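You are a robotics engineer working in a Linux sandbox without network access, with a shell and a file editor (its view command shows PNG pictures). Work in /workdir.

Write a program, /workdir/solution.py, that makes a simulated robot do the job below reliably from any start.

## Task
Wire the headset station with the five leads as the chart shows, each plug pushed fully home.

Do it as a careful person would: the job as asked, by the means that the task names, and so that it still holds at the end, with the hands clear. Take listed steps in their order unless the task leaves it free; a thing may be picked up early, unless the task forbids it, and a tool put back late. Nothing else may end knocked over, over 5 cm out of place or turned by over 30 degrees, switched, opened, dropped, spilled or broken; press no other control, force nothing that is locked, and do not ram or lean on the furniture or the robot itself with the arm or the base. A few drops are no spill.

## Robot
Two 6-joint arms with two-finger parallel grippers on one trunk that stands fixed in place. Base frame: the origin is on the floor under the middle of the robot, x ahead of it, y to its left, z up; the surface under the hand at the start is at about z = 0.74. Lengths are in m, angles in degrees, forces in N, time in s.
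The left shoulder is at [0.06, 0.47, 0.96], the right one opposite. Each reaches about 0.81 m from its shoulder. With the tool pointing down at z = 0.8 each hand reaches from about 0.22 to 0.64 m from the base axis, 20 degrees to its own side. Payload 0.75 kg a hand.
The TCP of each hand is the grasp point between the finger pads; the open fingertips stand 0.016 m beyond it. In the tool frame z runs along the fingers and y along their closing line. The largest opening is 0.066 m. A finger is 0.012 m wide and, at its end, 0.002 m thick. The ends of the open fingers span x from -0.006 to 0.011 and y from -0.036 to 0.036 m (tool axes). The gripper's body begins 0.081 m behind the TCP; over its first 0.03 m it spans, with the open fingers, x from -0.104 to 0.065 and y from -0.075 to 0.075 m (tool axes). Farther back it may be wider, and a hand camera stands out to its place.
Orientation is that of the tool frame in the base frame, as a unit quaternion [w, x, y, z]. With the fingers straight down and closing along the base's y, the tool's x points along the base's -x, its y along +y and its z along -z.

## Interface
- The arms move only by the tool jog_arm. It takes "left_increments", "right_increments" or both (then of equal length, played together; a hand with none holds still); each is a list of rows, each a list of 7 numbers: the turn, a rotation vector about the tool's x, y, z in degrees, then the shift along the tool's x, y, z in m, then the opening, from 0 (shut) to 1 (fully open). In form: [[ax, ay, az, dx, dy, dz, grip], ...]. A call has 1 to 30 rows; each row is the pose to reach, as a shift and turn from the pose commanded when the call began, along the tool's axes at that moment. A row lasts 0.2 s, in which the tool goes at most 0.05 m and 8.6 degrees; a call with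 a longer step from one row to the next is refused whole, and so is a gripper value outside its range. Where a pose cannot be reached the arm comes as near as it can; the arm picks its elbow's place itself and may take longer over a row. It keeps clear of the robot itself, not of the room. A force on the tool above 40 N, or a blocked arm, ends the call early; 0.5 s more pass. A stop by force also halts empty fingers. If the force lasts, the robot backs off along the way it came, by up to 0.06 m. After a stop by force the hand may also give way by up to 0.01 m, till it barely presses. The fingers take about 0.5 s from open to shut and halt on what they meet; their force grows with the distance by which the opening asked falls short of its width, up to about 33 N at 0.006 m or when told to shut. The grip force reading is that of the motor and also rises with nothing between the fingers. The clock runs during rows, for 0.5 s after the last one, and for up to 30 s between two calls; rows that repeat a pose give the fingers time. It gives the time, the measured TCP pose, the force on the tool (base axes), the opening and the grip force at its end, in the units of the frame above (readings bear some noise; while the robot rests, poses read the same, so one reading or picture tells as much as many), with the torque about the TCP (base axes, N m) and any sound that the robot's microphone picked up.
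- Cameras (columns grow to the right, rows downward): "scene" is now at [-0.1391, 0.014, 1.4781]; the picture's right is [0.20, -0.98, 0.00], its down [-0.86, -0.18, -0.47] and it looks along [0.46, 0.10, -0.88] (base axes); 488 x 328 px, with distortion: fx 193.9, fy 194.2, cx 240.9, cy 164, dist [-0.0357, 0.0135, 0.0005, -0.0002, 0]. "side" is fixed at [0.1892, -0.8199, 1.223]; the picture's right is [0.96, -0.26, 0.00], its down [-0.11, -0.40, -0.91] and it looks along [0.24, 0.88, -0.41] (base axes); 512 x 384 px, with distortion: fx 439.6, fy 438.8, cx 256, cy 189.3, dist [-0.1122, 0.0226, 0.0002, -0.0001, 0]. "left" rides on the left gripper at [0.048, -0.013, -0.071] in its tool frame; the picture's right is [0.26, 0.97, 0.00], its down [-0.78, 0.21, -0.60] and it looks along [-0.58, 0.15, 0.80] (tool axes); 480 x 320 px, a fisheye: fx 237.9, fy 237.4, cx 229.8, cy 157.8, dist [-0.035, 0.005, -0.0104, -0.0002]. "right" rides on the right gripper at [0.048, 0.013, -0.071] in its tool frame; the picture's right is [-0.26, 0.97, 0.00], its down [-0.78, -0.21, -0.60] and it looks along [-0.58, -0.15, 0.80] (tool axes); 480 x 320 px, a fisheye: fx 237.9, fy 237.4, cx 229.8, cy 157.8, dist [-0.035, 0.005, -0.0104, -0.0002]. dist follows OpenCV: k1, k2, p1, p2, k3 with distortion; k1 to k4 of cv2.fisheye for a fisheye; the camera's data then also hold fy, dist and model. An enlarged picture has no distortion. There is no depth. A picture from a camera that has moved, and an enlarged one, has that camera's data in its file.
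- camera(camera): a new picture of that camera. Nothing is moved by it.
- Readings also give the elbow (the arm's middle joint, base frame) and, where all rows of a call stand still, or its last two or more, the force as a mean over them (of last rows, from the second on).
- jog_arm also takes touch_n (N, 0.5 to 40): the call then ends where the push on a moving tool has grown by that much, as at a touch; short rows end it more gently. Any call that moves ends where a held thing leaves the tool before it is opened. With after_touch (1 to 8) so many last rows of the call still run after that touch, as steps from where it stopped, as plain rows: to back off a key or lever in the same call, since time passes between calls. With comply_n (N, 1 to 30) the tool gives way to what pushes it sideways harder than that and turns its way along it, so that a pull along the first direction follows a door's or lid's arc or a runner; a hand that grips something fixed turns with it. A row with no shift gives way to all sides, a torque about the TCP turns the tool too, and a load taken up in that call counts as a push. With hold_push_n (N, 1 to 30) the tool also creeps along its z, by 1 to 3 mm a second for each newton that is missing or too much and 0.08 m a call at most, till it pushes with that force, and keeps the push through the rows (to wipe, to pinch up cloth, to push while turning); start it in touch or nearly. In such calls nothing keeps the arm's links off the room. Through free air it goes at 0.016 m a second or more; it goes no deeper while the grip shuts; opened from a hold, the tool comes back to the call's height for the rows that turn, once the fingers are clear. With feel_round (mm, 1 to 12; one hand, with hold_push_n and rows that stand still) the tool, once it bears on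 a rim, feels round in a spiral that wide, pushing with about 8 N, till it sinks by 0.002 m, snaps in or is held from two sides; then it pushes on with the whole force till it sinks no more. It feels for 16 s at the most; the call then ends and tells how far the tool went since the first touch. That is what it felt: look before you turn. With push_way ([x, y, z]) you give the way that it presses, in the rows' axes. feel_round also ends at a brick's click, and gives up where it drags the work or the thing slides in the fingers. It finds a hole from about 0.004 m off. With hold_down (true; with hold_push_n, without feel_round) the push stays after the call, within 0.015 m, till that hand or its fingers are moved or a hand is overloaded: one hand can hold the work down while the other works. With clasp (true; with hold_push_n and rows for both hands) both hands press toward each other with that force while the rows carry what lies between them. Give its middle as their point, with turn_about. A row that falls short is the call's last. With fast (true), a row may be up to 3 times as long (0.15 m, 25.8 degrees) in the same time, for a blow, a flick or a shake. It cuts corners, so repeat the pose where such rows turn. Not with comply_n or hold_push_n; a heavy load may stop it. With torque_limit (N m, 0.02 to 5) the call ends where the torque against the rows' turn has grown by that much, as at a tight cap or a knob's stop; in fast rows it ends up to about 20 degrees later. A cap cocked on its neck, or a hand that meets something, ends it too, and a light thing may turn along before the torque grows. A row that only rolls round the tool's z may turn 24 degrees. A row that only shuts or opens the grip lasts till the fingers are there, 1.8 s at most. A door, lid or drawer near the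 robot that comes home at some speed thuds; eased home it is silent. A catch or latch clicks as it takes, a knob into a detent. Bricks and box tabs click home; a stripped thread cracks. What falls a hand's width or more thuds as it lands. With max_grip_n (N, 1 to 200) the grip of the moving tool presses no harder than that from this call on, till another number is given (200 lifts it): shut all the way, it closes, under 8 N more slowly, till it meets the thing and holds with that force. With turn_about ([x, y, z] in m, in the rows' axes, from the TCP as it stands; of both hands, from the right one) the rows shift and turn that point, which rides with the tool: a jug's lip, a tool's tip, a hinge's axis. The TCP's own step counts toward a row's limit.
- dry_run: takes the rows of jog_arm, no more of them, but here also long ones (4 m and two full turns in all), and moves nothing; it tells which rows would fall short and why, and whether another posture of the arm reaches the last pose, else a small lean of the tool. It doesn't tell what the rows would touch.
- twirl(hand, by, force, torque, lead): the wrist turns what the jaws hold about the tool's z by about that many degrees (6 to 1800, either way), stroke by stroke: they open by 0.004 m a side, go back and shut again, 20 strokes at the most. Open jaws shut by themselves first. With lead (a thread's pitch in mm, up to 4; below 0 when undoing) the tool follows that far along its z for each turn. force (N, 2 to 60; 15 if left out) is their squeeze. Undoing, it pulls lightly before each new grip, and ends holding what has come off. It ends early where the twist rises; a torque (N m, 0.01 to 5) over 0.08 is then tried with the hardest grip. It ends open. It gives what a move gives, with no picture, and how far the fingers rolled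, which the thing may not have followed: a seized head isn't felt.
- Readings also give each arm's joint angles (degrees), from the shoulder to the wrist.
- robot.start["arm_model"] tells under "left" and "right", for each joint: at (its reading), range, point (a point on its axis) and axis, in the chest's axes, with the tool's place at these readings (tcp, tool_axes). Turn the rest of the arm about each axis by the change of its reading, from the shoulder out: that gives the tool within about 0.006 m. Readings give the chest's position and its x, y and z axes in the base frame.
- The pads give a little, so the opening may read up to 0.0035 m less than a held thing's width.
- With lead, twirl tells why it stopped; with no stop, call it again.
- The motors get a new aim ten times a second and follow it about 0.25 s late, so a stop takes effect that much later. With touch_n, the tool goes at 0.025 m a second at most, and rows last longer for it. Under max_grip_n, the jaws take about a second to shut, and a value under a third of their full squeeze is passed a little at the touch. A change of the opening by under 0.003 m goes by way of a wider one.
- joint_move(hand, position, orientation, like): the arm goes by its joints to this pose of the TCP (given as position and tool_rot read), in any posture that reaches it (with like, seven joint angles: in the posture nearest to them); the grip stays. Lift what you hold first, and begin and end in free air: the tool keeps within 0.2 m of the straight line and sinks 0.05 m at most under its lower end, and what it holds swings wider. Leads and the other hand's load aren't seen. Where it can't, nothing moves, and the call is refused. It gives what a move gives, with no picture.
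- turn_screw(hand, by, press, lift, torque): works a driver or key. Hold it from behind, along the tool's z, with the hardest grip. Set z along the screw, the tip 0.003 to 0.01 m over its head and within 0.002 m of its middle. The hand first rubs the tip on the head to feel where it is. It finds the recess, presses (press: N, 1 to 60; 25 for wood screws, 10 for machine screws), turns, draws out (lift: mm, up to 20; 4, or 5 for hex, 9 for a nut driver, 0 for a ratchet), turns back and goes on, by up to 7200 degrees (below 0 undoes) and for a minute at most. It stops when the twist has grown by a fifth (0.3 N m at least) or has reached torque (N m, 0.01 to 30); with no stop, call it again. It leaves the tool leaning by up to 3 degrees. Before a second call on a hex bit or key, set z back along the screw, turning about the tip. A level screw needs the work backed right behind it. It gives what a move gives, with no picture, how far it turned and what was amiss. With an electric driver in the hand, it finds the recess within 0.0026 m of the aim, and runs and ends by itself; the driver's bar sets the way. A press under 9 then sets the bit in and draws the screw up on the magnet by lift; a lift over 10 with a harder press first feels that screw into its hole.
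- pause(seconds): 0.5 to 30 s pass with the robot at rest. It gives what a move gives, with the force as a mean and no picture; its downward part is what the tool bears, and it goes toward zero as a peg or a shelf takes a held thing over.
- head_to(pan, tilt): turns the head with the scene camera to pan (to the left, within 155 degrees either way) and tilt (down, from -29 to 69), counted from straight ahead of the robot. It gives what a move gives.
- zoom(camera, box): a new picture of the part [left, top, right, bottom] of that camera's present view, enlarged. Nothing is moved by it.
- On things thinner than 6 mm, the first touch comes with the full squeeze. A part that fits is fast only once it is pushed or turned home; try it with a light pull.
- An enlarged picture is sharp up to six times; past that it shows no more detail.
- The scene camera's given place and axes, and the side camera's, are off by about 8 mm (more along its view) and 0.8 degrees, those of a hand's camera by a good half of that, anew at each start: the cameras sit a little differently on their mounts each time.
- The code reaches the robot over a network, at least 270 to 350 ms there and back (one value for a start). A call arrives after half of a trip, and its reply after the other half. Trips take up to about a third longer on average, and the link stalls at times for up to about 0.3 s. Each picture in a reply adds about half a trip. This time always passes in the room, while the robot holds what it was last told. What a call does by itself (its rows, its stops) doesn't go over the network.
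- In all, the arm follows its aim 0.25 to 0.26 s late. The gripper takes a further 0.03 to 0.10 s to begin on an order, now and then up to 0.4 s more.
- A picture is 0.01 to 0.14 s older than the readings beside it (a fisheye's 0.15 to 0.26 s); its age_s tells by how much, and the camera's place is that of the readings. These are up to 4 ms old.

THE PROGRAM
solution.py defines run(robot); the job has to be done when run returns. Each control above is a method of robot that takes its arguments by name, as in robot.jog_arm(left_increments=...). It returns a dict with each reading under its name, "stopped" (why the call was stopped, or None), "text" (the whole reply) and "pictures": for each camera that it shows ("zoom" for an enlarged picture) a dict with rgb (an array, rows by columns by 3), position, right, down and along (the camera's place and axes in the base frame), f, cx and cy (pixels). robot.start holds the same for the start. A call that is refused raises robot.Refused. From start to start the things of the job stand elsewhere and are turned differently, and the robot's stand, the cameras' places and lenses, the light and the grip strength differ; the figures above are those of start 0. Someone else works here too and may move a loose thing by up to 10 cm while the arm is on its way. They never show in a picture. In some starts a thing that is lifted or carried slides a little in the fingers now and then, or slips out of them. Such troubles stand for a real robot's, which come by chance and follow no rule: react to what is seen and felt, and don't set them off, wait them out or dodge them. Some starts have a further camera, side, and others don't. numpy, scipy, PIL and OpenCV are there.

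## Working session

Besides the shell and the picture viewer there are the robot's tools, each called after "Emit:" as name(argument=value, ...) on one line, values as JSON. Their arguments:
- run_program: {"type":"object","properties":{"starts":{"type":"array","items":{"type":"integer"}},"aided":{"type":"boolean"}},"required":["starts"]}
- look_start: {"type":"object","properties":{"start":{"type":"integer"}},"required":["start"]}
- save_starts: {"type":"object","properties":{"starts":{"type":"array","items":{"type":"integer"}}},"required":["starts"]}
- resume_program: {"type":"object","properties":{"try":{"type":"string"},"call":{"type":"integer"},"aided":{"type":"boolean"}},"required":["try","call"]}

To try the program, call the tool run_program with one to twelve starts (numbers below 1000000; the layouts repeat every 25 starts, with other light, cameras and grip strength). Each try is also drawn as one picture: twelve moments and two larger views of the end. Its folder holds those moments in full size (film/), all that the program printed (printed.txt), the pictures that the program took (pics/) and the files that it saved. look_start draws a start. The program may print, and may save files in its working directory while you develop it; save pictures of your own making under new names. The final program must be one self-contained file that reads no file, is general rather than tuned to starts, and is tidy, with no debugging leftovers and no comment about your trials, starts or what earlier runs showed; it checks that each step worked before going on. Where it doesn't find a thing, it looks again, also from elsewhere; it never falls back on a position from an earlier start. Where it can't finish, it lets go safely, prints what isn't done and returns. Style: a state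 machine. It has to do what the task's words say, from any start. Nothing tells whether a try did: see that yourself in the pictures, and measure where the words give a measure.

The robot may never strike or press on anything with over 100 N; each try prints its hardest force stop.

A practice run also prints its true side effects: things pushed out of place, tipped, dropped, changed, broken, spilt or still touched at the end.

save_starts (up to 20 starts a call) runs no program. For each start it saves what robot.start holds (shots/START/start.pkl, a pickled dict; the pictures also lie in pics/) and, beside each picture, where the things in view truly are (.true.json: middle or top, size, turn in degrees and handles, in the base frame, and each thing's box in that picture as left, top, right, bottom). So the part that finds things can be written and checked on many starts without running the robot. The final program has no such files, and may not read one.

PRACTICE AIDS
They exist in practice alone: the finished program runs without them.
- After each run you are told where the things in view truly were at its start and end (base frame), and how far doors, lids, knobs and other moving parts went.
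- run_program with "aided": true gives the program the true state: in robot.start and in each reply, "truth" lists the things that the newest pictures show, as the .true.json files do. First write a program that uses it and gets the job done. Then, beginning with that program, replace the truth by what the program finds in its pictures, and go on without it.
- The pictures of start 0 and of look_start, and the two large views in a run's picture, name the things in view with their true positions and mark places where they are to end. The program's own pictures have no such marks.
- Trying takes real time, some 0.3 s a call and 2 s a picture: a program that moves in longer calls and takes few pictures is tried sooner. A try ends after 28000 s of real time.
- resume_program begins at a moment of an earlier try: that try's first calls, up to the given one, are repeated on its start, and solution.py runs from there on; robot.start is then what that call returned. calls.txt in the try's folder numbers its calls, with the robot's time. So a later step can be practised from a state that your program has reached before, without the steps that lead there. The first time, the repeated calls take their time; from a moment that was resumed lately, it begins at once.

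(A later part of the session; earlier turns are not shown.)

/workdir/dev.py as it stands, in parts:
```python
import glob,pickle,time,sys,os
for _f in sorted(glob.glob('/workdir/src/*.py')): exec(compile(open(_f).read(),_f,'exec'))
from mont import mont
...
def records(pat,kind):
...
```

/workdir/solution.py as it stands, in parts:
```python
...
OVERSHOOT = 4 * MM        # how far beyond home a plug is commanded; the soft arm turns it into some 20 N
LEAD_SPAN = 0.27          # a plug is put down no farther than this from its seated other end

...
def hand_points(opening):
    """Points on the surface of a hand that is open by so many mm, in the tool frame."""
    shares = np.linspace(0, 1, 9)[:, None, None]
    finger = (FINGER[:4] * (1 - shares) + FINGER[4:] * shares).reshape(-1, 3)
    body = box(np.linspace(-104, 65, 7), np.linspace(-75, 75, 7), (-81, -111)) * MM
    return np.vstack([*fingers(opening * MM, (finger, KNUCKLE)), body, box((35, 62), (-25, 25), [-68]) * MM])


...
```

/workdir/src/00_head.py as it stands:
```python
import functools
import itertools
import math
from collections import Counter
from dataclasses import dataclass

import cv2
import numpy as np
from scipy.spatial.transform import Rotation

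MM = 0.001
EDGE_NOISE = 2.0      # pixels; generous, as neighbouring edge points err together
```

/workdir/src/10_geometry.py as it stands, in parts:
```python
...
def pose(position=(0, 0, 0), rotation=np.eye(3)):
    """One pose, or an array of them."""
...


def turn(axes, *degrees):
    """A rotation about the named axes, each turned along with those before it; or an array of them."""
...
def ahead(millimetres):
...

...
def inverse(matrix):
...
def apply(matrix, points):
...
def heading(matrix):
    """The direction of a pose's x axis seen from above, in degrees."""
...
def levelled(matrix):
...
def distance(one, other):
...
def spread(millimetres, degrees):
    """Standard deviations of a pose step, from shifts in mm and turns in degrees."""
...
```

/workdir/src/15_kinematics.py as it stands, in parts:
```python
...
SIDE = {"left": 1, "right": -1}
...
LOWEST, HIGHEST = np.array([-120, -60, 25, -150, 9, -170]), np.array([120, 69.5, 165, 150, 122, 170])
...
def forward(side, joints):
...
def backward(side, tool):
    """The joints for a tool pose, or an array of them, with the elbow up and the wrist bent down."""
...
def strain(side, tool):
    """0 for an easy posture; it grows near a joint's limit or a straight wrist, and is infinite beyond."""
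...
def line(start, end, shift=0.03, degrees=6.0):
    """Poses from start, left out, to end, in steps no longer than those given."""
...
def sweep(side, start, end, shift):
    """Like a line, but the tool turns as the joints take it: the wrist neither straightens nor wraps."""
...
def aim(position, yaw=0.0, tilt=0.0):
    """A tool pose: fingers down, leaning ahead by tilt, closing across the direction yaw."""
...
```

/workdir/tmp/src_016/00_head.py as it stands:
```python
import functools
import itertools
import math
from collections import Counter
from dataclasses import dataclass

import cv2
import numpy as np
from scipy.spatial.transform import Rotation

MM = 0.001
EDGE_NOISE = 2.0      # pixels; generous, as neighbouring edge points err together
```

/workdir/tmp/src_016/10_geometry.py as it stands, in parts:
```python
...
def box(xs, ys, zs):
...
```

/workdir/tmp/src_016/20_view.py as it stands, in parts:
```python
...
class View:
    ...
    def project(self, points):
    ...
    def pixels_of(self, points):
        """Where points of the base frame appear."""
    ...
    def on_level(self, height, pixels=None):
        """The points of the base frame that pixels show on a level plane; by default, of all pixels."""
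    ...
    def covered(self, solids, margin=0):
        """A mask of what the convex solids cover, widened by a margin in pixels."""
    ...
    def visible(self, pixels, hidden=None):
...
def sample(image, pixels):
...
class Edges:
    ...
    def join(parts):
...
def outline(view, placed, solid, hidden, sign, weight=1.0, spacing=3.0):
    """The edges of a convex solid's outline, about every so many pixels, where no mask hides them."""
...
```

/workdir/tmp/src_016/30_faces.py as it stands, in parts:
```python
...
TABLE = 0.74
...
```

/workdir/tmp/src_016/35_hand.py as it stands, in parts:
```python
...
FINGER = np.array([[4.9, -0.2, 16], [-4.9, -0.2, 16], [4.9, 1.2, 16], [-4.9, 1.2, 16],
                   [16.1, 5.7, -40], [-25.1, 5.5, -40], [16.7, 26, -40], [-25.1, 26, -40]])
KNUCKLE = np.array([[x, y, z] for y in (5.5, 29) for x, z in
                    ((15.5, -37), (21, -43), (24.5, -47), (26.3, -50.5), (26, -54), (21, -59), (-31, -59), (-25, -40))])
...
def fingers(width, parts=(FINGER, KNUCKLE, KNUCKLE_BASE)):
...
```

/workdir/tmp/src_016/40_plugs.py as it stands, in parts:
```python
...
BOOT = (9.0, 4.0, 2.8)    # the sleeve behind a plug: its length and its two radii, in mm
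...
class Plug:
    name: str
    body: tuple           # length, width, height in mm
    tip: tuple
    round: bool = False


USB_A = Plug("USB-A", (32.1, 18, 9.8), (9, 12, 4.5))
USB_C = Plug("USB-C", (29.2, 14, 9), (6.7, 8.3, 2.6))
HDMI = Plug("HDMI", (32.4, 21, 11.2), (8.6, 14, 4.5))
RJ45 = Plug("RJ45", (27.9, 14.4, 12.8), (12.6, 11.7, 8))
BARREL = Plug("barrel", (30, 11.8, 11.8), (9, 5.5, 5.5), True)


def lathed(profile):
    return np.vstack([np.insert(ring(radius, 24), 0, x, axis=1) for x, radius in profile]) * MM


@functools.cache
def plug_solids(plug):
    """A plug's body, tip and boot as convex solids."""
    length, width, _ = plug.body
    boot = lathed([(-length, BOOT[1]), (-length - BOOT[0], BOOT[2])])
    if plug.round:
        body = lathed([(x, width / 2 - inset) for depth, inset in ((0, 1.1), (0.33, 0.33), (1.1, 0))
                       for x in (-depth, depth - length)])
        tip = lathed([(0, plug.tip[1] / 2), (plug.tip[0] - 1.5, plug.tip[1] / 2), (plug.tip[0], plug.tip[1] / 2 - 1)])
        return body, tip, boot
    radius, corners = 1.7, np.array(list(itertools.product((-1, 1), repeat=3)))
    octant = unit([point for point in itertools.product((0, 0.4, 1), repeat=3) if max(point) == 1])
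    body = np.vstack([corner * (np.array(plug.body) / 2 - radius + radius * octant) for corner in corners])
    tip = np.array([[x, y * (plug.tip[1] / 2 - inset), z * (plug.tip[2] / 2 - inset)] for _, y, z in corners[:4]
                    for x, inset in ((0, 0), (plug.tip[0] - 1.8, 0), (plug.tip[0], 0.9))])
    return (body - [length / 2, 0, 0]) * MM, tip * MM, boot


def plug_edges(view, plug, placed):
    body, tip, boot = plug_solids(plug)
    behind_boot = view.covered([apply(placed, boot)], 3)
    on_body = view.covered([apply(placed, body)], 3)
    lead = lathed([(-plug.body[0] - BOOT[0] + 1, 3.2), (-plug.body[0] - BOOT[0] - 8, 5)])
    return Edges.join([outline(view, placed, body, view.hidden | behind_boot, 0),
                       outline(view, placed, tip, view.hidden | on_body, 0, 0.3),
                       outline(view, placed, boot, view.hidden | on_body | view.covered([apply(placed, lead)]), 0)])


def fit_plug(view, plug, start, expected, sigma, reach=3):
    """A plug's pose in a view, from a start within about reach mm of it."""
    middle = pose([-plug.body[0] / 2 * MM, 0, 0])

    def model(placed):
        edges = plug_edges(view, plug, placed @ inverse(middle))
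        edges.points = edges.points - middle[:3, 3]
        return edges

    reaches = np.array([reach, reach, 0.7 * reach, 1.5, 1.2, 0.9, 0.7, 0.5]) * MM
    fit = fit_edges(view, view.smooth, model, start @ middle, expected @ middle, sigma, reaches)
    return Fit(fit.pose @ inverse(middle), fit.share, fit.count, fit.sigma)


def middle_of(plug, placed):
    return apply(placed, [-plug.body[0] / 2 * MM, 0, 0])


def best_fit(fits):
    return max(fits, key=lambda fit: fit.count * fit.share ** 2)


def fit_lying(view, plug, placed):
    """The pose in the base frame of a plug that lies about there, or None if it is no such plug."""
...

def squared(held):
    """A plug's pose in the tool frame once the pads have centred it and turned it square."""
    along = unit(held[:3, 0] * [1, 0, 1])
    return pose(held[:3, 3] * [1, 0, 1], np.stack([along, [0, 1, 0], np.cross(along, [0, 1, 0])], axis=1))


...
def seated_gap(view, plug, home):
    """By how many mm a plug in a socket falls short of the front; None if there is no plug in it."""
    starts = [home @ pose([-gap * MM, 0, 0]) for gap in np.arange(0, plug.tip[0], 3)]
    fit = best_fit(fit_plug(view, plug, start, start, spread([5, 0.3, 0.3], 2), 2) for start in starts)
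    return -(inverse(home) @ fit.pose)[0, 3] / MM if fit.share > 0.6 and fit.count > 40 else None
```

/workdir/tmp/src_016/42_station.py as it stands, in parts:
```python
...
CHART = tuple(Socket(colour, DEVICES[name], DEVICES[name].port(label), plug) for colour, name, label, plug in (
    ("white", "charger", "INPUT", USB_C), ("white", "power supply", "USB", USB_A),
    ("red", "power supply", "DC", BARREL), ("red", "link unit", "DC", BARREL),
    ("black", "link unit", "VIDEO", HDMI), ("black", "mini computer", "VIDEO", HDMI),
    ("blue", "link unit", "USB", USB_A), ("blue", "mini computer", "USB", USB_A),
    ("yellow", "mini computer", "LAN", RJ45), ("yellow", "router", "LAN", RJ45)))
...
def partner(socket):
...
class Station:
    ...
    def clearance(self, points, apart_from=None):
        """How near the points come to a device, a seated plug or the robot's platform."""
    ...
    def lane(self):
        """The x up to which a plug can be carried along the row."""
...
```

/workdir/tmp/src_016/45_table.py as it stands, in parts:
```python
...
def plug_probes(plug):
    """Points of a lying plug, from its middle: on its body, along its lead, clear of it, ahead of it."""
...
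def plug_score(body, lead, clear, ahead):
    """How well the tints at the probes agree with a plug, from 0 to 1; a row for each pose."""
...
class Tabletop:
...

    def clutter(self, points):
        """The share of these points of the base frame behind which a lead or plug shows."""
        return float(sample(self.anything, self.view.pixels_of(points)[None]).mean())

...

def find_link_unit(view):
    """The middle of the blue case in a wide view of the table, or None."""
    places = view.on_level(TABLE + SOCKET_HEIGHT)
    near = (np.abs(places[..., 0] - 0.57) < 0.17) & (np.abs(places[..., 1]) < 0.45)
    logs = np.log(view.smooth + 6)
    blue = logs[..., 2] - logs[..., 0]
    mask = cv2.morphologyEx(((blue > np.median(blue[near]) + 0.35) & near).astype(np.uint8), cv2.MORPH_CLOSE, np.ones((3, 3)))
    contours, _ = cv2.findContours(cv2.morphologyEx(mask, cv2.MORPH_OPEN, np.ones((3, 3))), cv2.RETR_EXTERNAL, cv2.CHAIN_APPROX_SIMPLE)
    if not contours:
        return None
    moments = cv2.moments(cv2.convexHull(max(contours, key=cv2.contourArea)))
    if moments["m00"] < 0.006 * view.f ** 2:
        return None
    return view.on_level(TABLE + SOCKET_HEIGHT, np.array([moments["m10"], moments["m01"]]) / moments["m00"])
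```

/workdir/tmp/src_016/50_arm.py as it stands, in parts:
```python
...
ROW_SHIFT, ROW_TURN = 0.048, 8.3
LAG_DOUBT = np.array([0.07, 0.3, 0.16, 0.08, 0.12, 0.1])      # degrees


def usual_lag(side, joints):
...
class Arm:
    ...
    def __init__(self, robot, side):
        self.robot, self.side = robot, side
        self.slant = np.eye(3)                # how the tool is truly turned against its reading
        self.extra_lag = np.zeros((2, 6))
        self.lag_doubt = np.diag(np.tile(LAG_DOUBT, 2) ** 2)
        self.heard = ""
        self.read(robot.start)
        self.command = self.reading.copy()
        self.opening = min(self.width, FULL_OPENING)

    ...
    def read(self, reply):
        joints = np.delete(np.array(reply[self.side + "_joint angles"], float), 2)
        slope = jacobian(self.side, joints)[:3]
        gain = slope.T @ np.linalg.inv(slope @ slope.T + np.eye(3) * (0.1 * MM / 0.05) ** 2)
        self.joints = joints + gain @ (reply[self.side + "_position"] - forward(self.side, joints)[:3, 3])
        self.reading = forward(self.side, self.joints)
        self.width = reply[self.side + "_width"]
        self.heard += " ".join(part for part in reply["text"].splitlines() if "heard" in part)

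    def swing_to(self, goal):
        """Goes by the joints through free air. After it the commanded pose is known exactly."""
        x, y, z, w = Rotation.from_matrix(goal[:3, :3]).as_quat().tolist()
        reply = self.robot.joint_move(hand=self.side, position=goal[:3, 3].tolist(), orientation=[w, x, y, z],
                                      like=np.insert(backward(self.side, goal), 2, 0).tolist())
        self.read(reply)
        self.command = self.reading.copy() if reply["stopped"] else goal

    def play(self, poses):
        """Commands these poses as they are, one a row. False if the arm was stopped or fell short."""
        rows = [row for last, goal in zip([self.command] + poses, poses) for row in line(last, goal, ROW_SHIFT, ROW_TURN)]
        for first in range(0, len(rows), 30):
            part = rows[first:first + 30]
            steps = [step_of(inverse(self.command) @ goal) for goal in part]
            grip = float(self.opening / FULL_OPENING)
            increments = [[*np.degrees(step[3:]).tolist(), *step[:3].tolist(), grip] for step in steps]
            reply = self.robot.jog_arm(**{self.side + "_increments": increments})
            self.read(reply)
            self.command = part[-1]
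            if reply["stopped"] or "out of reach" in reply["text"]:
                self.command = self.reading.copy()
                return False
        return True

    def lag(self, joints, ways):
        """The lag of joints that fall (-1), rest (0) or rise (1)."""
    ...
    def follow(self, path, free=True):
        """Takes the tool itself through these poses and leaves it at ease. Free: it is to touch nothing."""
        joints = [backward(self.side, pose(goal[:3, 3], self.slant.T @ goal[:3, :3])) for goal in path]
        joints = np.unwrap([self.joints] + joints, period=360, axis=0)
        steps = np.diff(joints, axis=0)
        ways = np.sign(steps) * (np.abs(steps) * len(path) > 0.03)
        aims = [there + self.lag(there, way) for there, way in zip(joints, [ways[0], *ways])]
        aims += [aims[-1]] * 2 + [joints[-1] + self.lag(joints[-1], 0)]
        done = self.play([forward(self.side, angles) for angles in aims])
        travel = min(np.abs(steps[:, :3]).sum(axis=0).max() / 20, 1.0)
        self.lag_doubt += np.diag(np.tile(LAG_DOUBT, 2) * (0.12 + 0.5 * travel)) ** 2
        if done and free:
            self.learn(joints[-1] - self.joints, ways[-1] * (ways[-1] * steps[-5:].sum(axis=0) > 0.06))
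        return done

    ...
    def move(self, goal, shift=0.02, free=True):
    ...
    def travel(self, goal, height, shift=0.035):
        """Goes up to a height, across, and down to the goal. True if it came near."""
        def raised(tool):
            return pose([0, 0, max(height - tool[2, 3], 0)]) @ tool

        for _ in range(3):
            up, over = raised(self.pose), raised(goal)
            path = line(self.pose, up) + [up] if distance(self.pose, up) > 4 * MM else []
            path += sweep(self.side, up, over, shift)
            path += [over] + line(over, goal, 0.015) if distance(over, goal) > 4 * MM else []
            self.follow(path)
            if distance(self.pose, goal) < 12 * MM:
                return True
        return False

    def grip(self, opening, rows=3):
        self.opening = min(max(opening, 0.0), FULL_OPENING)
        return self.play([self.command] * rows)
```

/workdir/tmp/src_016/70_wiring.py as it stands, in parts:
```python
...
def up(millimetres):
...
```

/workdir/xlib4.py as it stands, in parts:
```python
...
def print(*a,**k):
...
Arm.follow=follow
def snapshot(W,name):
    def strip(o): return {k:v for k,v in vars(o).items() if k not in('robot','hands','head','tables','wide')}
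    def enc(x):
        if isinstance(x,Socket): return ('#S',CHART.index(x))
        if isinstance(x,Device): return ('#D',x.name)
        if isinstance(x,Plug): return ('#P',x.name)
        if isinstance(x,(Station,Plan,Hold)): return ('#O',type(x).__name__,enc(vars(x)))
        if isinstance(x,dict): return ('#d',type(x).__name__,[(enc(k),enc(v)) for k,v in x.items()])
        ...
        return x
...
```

```bash
cd /workdir
python3 - <<'EOF'
import re
p='src/40_plugs.py'; s=open(p).read()
s=s.replace('''    round: bool = False


USB_A''','''    round: bool = False
    tipped: bool = False

    def shapes(self):
        """Itself and, unless it is round, what it is when it lies on its side."""
        on_side = [(length, height, width) for length, width, height in (self.body, self.tip)]
        return [self] if self.round else [self, Plug(self.name, *on_side, tipped=True)]


@dataclass
class Lying:
    """A loose plug: its shape as it lies, its pose in the base frame, and how well it was made out."""
    shape: Plug
    pose: np.ndarray
    score: float

    @property
    def middle(self):
        return apply(self.pose, [-self.shape.body[0] / 2 * MM, 0, 0])

    def apart(self, other):
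        return float(np.linalg.norm((self.middle - other.middle)[:2]))

    def overlaps(self, other):
        along, across, _ = apply(inverse(self.pose), other.middle) / MM
        length, width = self.shape.body[0], (self.shape.body[1] + other.shape.body[1]) / 2
        return abs(along + length / 2) < 0.8 * length and abs(across) < 0.75 * width


USB_A''')
a=s.index('def middle_of'); b=s.index('def squared')
s=s[:a]+'''def best_fit(fits):
    return max(fits, key=lambda fit: fit.count * fit.share ** 2)


'''+s[b:]
s=s.replace('middle = pose([-plug.body[0] / 2 * MM, 0, 0])','middle = ahead(-plug.body[0] / 2)')
s=s.replace('home @ pose([-gap * MM, 0, 0])','home @ ahead(-gap)')
open(p,'w').write(s)

p='src/45_table.py'; s=open(p).read()
a=s.index('    def clutter(self, points)'); b=s.index('def find_link_unit')
s=s[:a]+'''    def clutter(self, points, apart_from=None):
        """For each row of points of the base frame, the share behind which a lead or plug shows."""
        anything = self.anything
        if apart_from is not None:
            own = [apply(inverse(self.view.pose) @ apart_from.pose, solid) for solid in plug_with_lead(apart_from.shape)]
            anything = anything * (1 - self.view.covered(own, max(0.6 * MM * self.view.f / own[0][0, 2], 1)))
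        return sample(anything, self.view.pixels_of(points)).mean(axis=1)

    def shows(self, points):
        return self.view.visible(self.view.pixels_of(points), ~self.seen)

    def tint(self, colour):
        return np.where(self.seen, self.tints[colour], 0.45).astype(np.float32)

    def seeds(self, colour):
        """Places where something of a colour lies that is thicker than a lead."""
        view = self.view
        thick = cv2.distanceTransform((self.tint(colour) > 0.5).astype(np.uint8), cv2.DIST_L2, 3)
        v, u = np.nonzero((thick >= cv2.dilate(thick, np.ones((5, 5)))) & (thick > 1))
        places = view.on_level(TABLE + 6 * MM, np.stack([u, v], axis=1))
        radii = thick[v, u] * apply(inverse(view.pose), places)[:, 2] / view.f
        seeds = []
        for index in np.argsort(-radii):
            if 3 * MM < radii[index] < 25 * MM and all(np.linalg.norm(places[index] - seed) > 10 * MM for seed in seeds):
                seeds.append(places[index])
        return seeds[:14]

    def plugs(self, colour, shape):
        """The likely plugs of a colour and shape that lie on the table, best first."""
        tint, found = self.tint(colour), []
        shifts = box(range(-14, 15, 2), range(-14, 15, 2), [shape.body[2] / 2 - 6]) * MM
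        turns = turn("z", np.arange(0, 360, 6))
        for seed in self.seeds(colour):
            values = []
            for probes in plug_probes(shape):
                pixels = self.view.pixels_of((seed + shifts)[:, None, None] + (turns @ probes.T).transpose(0, 2, 1))
                values.append(sample(tint, pixels.reshape(-1, len(probes), 2)))
            score = plug_score(*values) + np.tile(0.03 * (turns[:, 0, 0] - 1), len(shifts)) - 0.08 * shape.tipped
            for _ in range(2):
                shift, way = divmod(int(score.argmax()), len(turns))
                middle = pose(seed + shifts[shift], turns[way])
                found.append(Lying(shape, middle @ ahead(shape.body[0] / 2), float(score.max())))
                score[np.repeat(np.linalg.norm(shifts - shifts[shift], axis=1) < 11 * MM, len(turns))] = 0
        return distinct([lying for lying in found if lying.score > 0.3])

    def measure(self, colour, guess):
        """A plug that lies about as guessed, by its edges; the score tells how well these and its colour agree."""
        view, shape, tint = self.view, guess.shape, self.tint(colour).clip(0, 1)
        seen, half = inverse(view.pose) @ guess.pose, ahead(shape.body[0] / 2)

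        def fitted(scale, slide):
            start = pose(scale * apply(inverse(view.pose), guess.middle)) @ seen @ ahead(slide)
            fit = fit_plug(view, shape, start, seen, spread(15, [2.5, 4, 15]))
            rim = outline(view, fit.pose, plug_solids(shape)[0], view.hidden, 0)
            middle = view.pose @ fit.pose @ inverse(half)
            if fit.count < 50 or len(rim.points) < 20 or not -9 < (middle[2, 3] - TABLE) / MM - shape.body[2] / 2 < 13:
                return Lying(shape, guess.pose, 0.0)
            inside, outside = (sample(tint, view.project(apply(fit.pose, rim.points + rim.across * step * MM))[None]).mean()
                               for step in (-1.5, 2))
            pitch = -math.degrees(math.asin(middle[2, 0]))
            level = pose(middle[:3, 3], turn("zy", heading(middle), pitch if abs(pitch) > 6 else 0))
            return Lying(shape, level @ half, fit.share * min(0.5 + 0.7 * inside, 1) - 0.25 * outside - 0.04 * shape.tipped)

        fits = [fitted(scale, 0) for scale in (-0.06, 0, 0.05)]
        if 0.35 < max(fit.score for fit in fits) < 0.7:
            fits += [fitted(scale, slide) for scale in (-0.03, 0.03) for slide in (-5, 5)]
        return max(fits, key=lambda fit: fit.score)


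def distinct(found):
    """Lying plugs, best first, without those that overlap a better one."""
    best = []
    for lying in sorted(found, key=lambda lying: -lying.score):
        if not any(other.overlaps(lying) for other in best):
            best.append(lying)
    return best


'''+s[b:]
open(p,'w').write(s)

p='src/40_plugs.py'; s=open(p).read()
s=s.replace('''def plug_edges(view, plug, placed):
    body, tip, boot = plug_solids(plug)
''','''@functools.cache
def plug_with_lead(plug):
    """The same, and the room in which the first stretch of its lead may lie."""
    end = -plug.body[0] - BOOT[0]
    return *plug_solids(plug), lathed([(end + 1, 3.2), (end - 8, 4), (end - 22, 5.5)])


def plug_edges(view, plug, placed):
    body, tip, boot, lead = plug_with_lead(plug)
''').replace('''    lead = lathed([(-plug.body[0] - BOOT[0] + 1, 3.2), (-plug.body[0] - BOOT[0] - 8, 5)])
''','')
open(p,'w').write(s)
EOF
ls runs/016_start3/pics | head -5; cat runs/016_start3/pics/$(ls runs/016_start3/pics | grep json | sed -n 8p) | head -c 600
cat > tmp/ev1.py <<'EOF'
import sys; sys.path.insert(0,'/workdir')
from dev import *
exec(open('/workdir/xlib4.py').read().split('def snapshot')[1].split('def dec')[0].join(['def snapshot','']).replace('def snapshot','def _s')) if 0 else None
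n=0
for f,v,args,truth in records('016*','lying'): n+=1
print(n)
EOF
python3 tmp/ev1.py; cat tmp/tr.py
```

```text
000_left.json
000_left.png
000_right.json
000_right.png
000_scene.json
{"position": [0.3681, 0.0802, 0.8886], "right": [-0.24, 0.9651, -0.1048], "down": [0.4671, 0.2094, 0.8591], "along": [0.851, 0.1573, -0.501], "f": 323.2, "cx": 269.2, "cy": 318.9, "age_s": 0.181}125
import sys,re,glob,pickle
import numpy as np
def loads(f):
    out=[]
    with open(f,'rb') as h:
        while True:
            try: out.append(pickle.load(h))
            except EOFError: return out
d=sys.argv[1]; col=sys.argv[2]; a,b=int(sys.argv[3]),int(sys.argv[4])
for f in sorted(glob.glob(d+'/v/*.pkl')):
    n=int(f.split('/')[-1][:3])
    if a<=n<=b:
        L=loads(f); T=[t for t in L[-1][3] if t['name']==col+' plug']
        print(f.split('/')[-1],[(t['centre'],t['yaw'],t['tilt']) for t in T])
print(T[0])
```

```bash
cd /workdir; python3 - <<'EOF'
p='src/50_arm.py'; s=open(p).read()
s=s.replace('''        self.heard = ""
        self.read(robot.start)
        self.command = self.reading.copy()
''','''        self.heard = []                       # the snaps and pops of latches, in their order
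        self.read(robot.start)
        self.lose_command()
''')
s=s.replace('''        self.heard += " ".join(part for part in reply["text"].splitlines() if "heard" in part)
''','''        for told in reply["text"].splitlines():
            self.heard += re.findall("snap|pop", told) if "heard" in told else []
''')
a=s.index('    def swing_to'); b=s.index('    def play')
s=s[:a]+'''    def lose_command(self):
        """After a stop the arm stays where it is, on a command that is known only roughly."""
        self.command, self.adrift = forward(self.side, self.joints + self.lag(self.joints, 0)), True

    def swing_to(self, goal):
        """Goes by the joints through free air. After it the command is known exactly."""
        x, y, z, w = Rotation.from_matrix(goal[:3, :3]).as_quat().tolist()
        reply = self.robot.joint_move(hand=self.side, position=goal[:3, 3].tolist(), orientation=[w, x, y, z],
                                      like=np.insert(backward(self.side, goal), 2, 0).tolist())
        self.read(reply)
        self.command, self.adrift = goal, False
        if reply["stopped"]:
            self.lose_command()

    def settle(self):
        """In free air, makes a command that was lost known again."""
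        if self.adrift:
            with contextlib.suppress(self.robot.Refused):
                self.swing_to(up(3) @ self.command)

'''+s[b:]
s=s.replace('''                self.command = self.reading.copy()
                return False''','''                self.lose_command()
                return False''')
s=s.replace('''        done = self.play([forward(self.side, angles) for angles in aims])''','''        done = self.play([forward(self.side, np.clip(angles, LOWEST - BEYOND, HIGHEST + BEYOND)) for angles in aims])''')
s=s.replace('''        if done and free:''','''        if done and free and not self.adrift:''')
s=s.replace('''LAG_DOUBT = np.array([0.07, 0.3, 0.16, 0.08, 0.12, 0.1])      # degrees
''','''LAG_DOUBT = np.array([0.07, 0.3, 0.16, 0.08, 0.12, 0.1])      # degrees
BEYOND = np.array([20, 0.3, 15, 20, 3.5, 4.5])                # how far past its planned range a joint is commanded
''')
a=s.index('        for _ in range(3):\n            up, over'); b=s.index('    def grip')
s=s[:a]+'''        for _ in range(3):
            if self.adrift:
                self.move(raised(self.pose))
                self.settle()
            top, over = raised(self.pose), raised(goal)
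            path = line(self.pose, top) + [top] if distance(self.pose, top) > 4 * MM else []
            path += sweep(self.side, top, over, shift)
            path += [over] + line(over, goal, 0.015) if distance(over, goal) > 4 * MM else []
            self.follow(path)
            if distance(self.pose, goal) < 12 * MM:
                return True
        return False

'''+s[b:]
open(p,'w').write(s)
p='src/00_head.py'; s=open(p).read()
s=s.replace('import functools','import contextlib\nimport functools').replace('import math\n','import math\nimport re\n')
open(p,'w').write(s)
EOF
cat > src/60_plan.py <<'EOF'
# ---------------------------------------------------------------------------------------------
# Planning: which lead comes next, which hand takes a plug, how it holds it, and where it brings it
# ---------------------------------------------------------------------------------------------

TILTS = range(-24, 46, 3)
BACKS = {0.36: 0.35, 0.55: 0.0, 0.75: 0.2, 1.27: 0.7, 1.65: 1.2}      # each with its cost
LEAD_SPAN = 0.27          # a plug is put down no farther than this from its seated other end


@dataclass(frozen=True)
class Hold:
    side: str
    tilt: float           # degrees by which the fingers lean toward the plug's tip
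    back: float           # where they cross the plug, in lengths of its body from the front; over 1: on its lead

    @functools.cache
    def tool(self, plug):
        """The tool in the plug's frame, the fingertips just clear of what the plug lies on."""
        tilt = math.radians(self.tilt)
        height = 5 * abs(math.sin(tilt)) + 0.5 - plug.body[2] / 2
        fingertips = np.array([-self.back * plug.body[0] - height * math.tan(tilt), 0, height]) * MM
        return aim(fingertips, 0, self.tilt) @ up(-16)

    @property
    def cost(self):
        return ((self.tilt - 21) / 45) ** 2 + BACKS[self.back]


HOLDS = [Hold(side, tilt, back) for side in SIDE for tilt in TILTS for back in BACKS]


@dataclass
class Plan:
    cost: float
    hold: Hold
    spot: np.ndarray      # where the plug is put down on the way; None if it goes to its socket


@functools.cache
def hand_points(opening):
    """Points on the surface of a hand that is open by so many mm, in the tool frame."""
    shares = np.linspace(0, 1, 9)[:, None, None]
    finger = (FINGER[:4] * (1 - shares) + FINGER[4:] * shares).reshape(-1, 3)
    body = box(np.linspace(-104, 65, 7), np.linspace(-75, 75, 7), (-81, -111)) * MM
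    return np.vstack([*fingers(opening * MM, (finger, KNUCKLE)), body, box((35, 62), (-25, 25), [-68]) * MM])


def finger_gaps(table, lying, back):
    """For the right and the left finger: how far from the plug's axis it best goes down, and how much it meets."""
    half = lying.shape.body[1] / 2 if back < 1 else BOOT[1]
    gaps, along = np.array([1.8, 3, 5]), -back * lying.shape.body[0] + np.arange(-8, 7, 1.5)
    result = []
    for side in (-1, 1):
        swept = np.array([box(along, side * (half + np.linspace(0.8, gap + 3, 8)), [0]) for gap in gaps]) * MM
        met = table.clutter(apply(lying.pose, swept), lying) * (gaps + 2) / 6 + 0.02 * (5 - gaps)
        result.append((half + gaps[met.argmin()], met.min()))
    return result


class Planner:
    def __init__(self, station):
        self.station = station
        self.tables = []          # the latest views of the whole table
        self.failed = []          # grasps that have failed: how the plug lay, and the hold

    def pose_cost(self, side, tool, opening, apart_from=None):
        """How awkward a tool pose is, for the arm and for what stands near; infinite if it won't do."""
        cost = float(strain(side, tool))
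        if cost == math.inf:
            return cost
        points = apply(tool, hand_points(round(opening)))
        room = min(self.station.clearance(points, apart_from), points[-HAND_BODY:, 2].min() - TABLE)
        return cost + max(1 - room / (8 * MM), 0) ** 2 if room > 1 * MM else math.inf

    def viewpoint(self, target, sides=tuple(SIDE)):
        """The easiest hand and tool pose for a look at a front from above and before it."""
        options = [(side, aim(target + [-back, 0, 0.065], 0, tilt), abs(tilt - 24) / 60 + 8 * (back - 0.03))
                   for side in sides for tilt in range(12, 41, 4) for back in (0.03, 0.05)]
        return min(options, key=lambda option: option[2] + self.pose_cost(*option[:2], 66))[:2]

    def covering(self, colour, places):
        """From 0 to 1 for each place: how surely it will lie under or inside a lead's loop once that is seated."""
        ends = np.array([self.station.home(socket)[:2, 3] for socket in CHART if socket.colour == colour])
        before, beside = np.moveaxis(np.abs(places[..., :2] - ends.mean(axis=0)), -1, 0)
        half = abs(ends[0, 1] - ends[1, 1]) / 2
        return np.clip((0.235 - 0.3 * half - before) / 0.04, 0, 1) * np.clip((half + 0.035 - beside) / 0.03, 0, 1)

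    def lead_order(self, colours, loose):
        """The order in which the fewest loose plugs have to make way for loops; outer ones do so more easily."""
        ys = [lying.middle[1] for lying in loose.values()]
        burden = Counter()
        for (socket, lying), colour in itertools.product(loose.items(), colours):
            between = sum(other.colour != socket.colour and y > lying.middle[1] for other, y in zip(loose, ys))
            outer = between in (0, sum(other.colour != socket.colour for other in loose))
            burden[colour, socket.colour] += self.covering(colour, lying.middle) * (1 if outer else 2.5)
        return min(itertools.permutations(colours), key=lambda order: sum(burden[pair] for pair in itertools.combinations(order, 2)))

    def seatings(self, socket):
        """The holds with which a plug can be pushed into a socket, and their costs."""
        plug, home = socket.plug, self.station.home(socket)
        costs = {hold: self.pose_cost(hold.side, home @ ahead(1) @ hold.tool(plug), plug.body[1] + 10, socket)
                 + strain(hold.side, home @ ahead(5) @ hold.tool(plug)) / 4 for hold in HOLDS if hold.tilt > 0 and hold.back < 1}
        return {hold: cost for hold, cost in costs.items() if cost < math.inf}

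    def picks(self, lying, tables):
        """The holds with which a lying plug can be taken, and their costs."""
        crowding = {back: max(sum(met for _, met in finger_gaps(table, lying, back)) for table in tables) for back in BACKS}
        failed = [hold for other, hold in self.failed if other.apart(lying) < 20 * MM]
        costs = {hold: self.pose_cost(hold.side, lying.pose @ hold.tool(lying.shape), lying.shape.body[1] + 10)
                 + hold.cost + 3 * crowding[hold.back]
                 + sum(0.9 * (hold.back == other.back) + 0.5 * (abs(hold.tilt - other.tilt) < 10) for other in failed)
                 for hold in HOLDS}
        return {hold: cost for hold, cost in costs.items() if cost < math.inf}

    def spots(self, socket, lying):
        """Poses in which a plug might be put down, each turned as its lead would pull it, and their costs."""
        station, home = self.station, self.station.home(partner(socket))
        seated = partner(socket) in station.filled
        places = box(np.arange(0.33, station.lane() - 0.01, 0.015), np.arange(-0.52, 0.53, 0.015), [TABLE + socket.plug.body[2] / 2 * MM])
        if seated:
            places = places[np.linalg.norm(places - home[:3, 3], axis=1) < LEAD_SPAN]
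        x, y, _ = (places - apply(home if seated else levelled(lying.pose), [-0.13, 0, 0])).T
        spots = pose(places, turn("z", 0.6 * np.degrees(np.arctan2(y, np.maximum(x, 0.05)))))
        room = apply(spots, box(np.arange(-62, 18, 3), np.arange(-21, 22, 3), [0]) * MM)
        clutter = np.max([table.clutter(room, lying) for table in self.tables], axis=0)
        unseen = 1 - np.any([table.shows(room) for table in self.tables], axis=0).mean(axis=1)
        return spots, 5 * clutter + 2 * unseen + np.linalg.norm(places - lying.pose[:3, 3], axis=1)

    def onward(self, socket, spots, seatings):
        """What it will cost to bring a plug from each spot to its socket, should it turn a little when let go."""
        options = [(hold, cost + hold.cost) for hold, cost in seatings.items() if hold.back == 0.55]
        costs = [np.min([np.full(len(spots), 6.0)] + [
            cost + strain(hold.side, spots @ pose([0.01, 0, 0], turn("z", yaw)) @ hold.tool(socket.plug))
            for hold, cost in options], axis=0) for yaw in (-20, 20)]
        return np.mean(costs, axis=0) + np.linalg.norm((spots - self.station.home(socket))[:, :3, 3], axis=1)

    def relay(self, shape, picks, spots, costs):
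        """The best plan that puts a plug down on one of these spots, or None. One on its side is rolled over."""
        roll = min(math.degrees(math.atan2(*shape.body[1:])) + 10, 48)
        releases = [up(7) @ spots @ pose(rotation=turn("x", way * roll)) for way in (-1, 1)] if shape.tipped else [spots]
        plans = []
        for hold, release in itertools.product(sorted(picks, key=picks.get)[:60], releases):
            totals = picks[hold] + costs + strain(hold.side, release @ hold.tool(shape))
            plans += [Plan(totals[index], hold, release[index]) for index in np.argsort(totals)[:3]]
        for plan in sorted(plans, key=lambda plan: plan.cost):
            if plan.cost + self.pose_cost(plan.hold.side, plan.spot @ plan.hold.tool(shape), shape.body[1] + 10) < math.inf:
                return plan
        return None

    def plans(self, socket, lying, picks, make_way):
        """The best direct plan of each hand and the best by way of a spot; only the last if the plug is to make way."""
        spots, costs = self.spots(socket, lying)
        plans = []
        if make_way:
            costs = costs + 4 * np.max([self.covering(colour, spots[:, :3, 3] - 0.016 * spots[:, :3, 0]) for colour in make_way], axis=0)
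        else:
            seatings = self.seatings(socket)
            costs = costs + self.onward(socket, spots, seatings)
            for side in SIDE if not lying.shape.tipped else ():
                direct = [Plan(cost + picks[hold], hold, None) for hold, cost in seatings.items() if hold in picks and hold.side == side]
                plans.append(min(direct, key=lambda plan: plan.cost, default=None))
        return [plan for plan in plans + [self.relay(lying.shape, picks, spots, costs)] if plan is not None]
EOF
python3 - <<'EOF'
p='/workdir/src/60_plan.py'; s=open(p).read()
s=s.replace('''    """Points on the surface of a hand that is open by so many mm, in the tool frame."""
    shares = np.linspace(0, 1, 9)[:, None, None]
    finger = (FINGER[:4] * (1 - shares) + FINGER[4:] * shares).reshape(-1, 3)
    body = box(np.linspace(-104, 65, 7), np.linspace(-75, 75, 7), (-81, -111)) * MM
    return np.vstack([*fingers(opening * MM, (finger, KNUCKLE)), body, box((35, 62), (-25, 25), [-68]) * MM])
''','''    """Points on the surface of a hand that is open by so many mm, in the tool frame."""
    shares = np.linspace(0, 1, 9)[:, None, None]
    finger = (FINGER[:4] * (1 - shares) + FINGER[4:] * shares).reshape(-1, 3)
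    return np.vstack([*fingers(opening * MM, (finger, KNUCKLE)), HAND_BODY])
''')
s=s.replace('''        points = apply(tool, hand_points(round(opening)))
        room = min(self.station.clearance(points, apart_from), points[-HAND_BODY:, 2].min() - TABLE)
''','''        room = min(self.station.clearance(apply(tool, hand_points(opening)), apart_from), apply(tool, HAND_BODY)[:, 2].min() - TABLE)
''')
s=s.replace('''LEAD_SPAN = 0.27 ''','''HAND_BODY = np.vstack([box(np.linspace(-104, 65, 7), np.linspace(-75, 75, 7), (-81, -111)), box((35, 62), (-25, 25), [-68])]) * MM
LEAD_SPAN = 0.27 ''')
open(p,'w').write(s)
EOF
```

```text
(no output)
```

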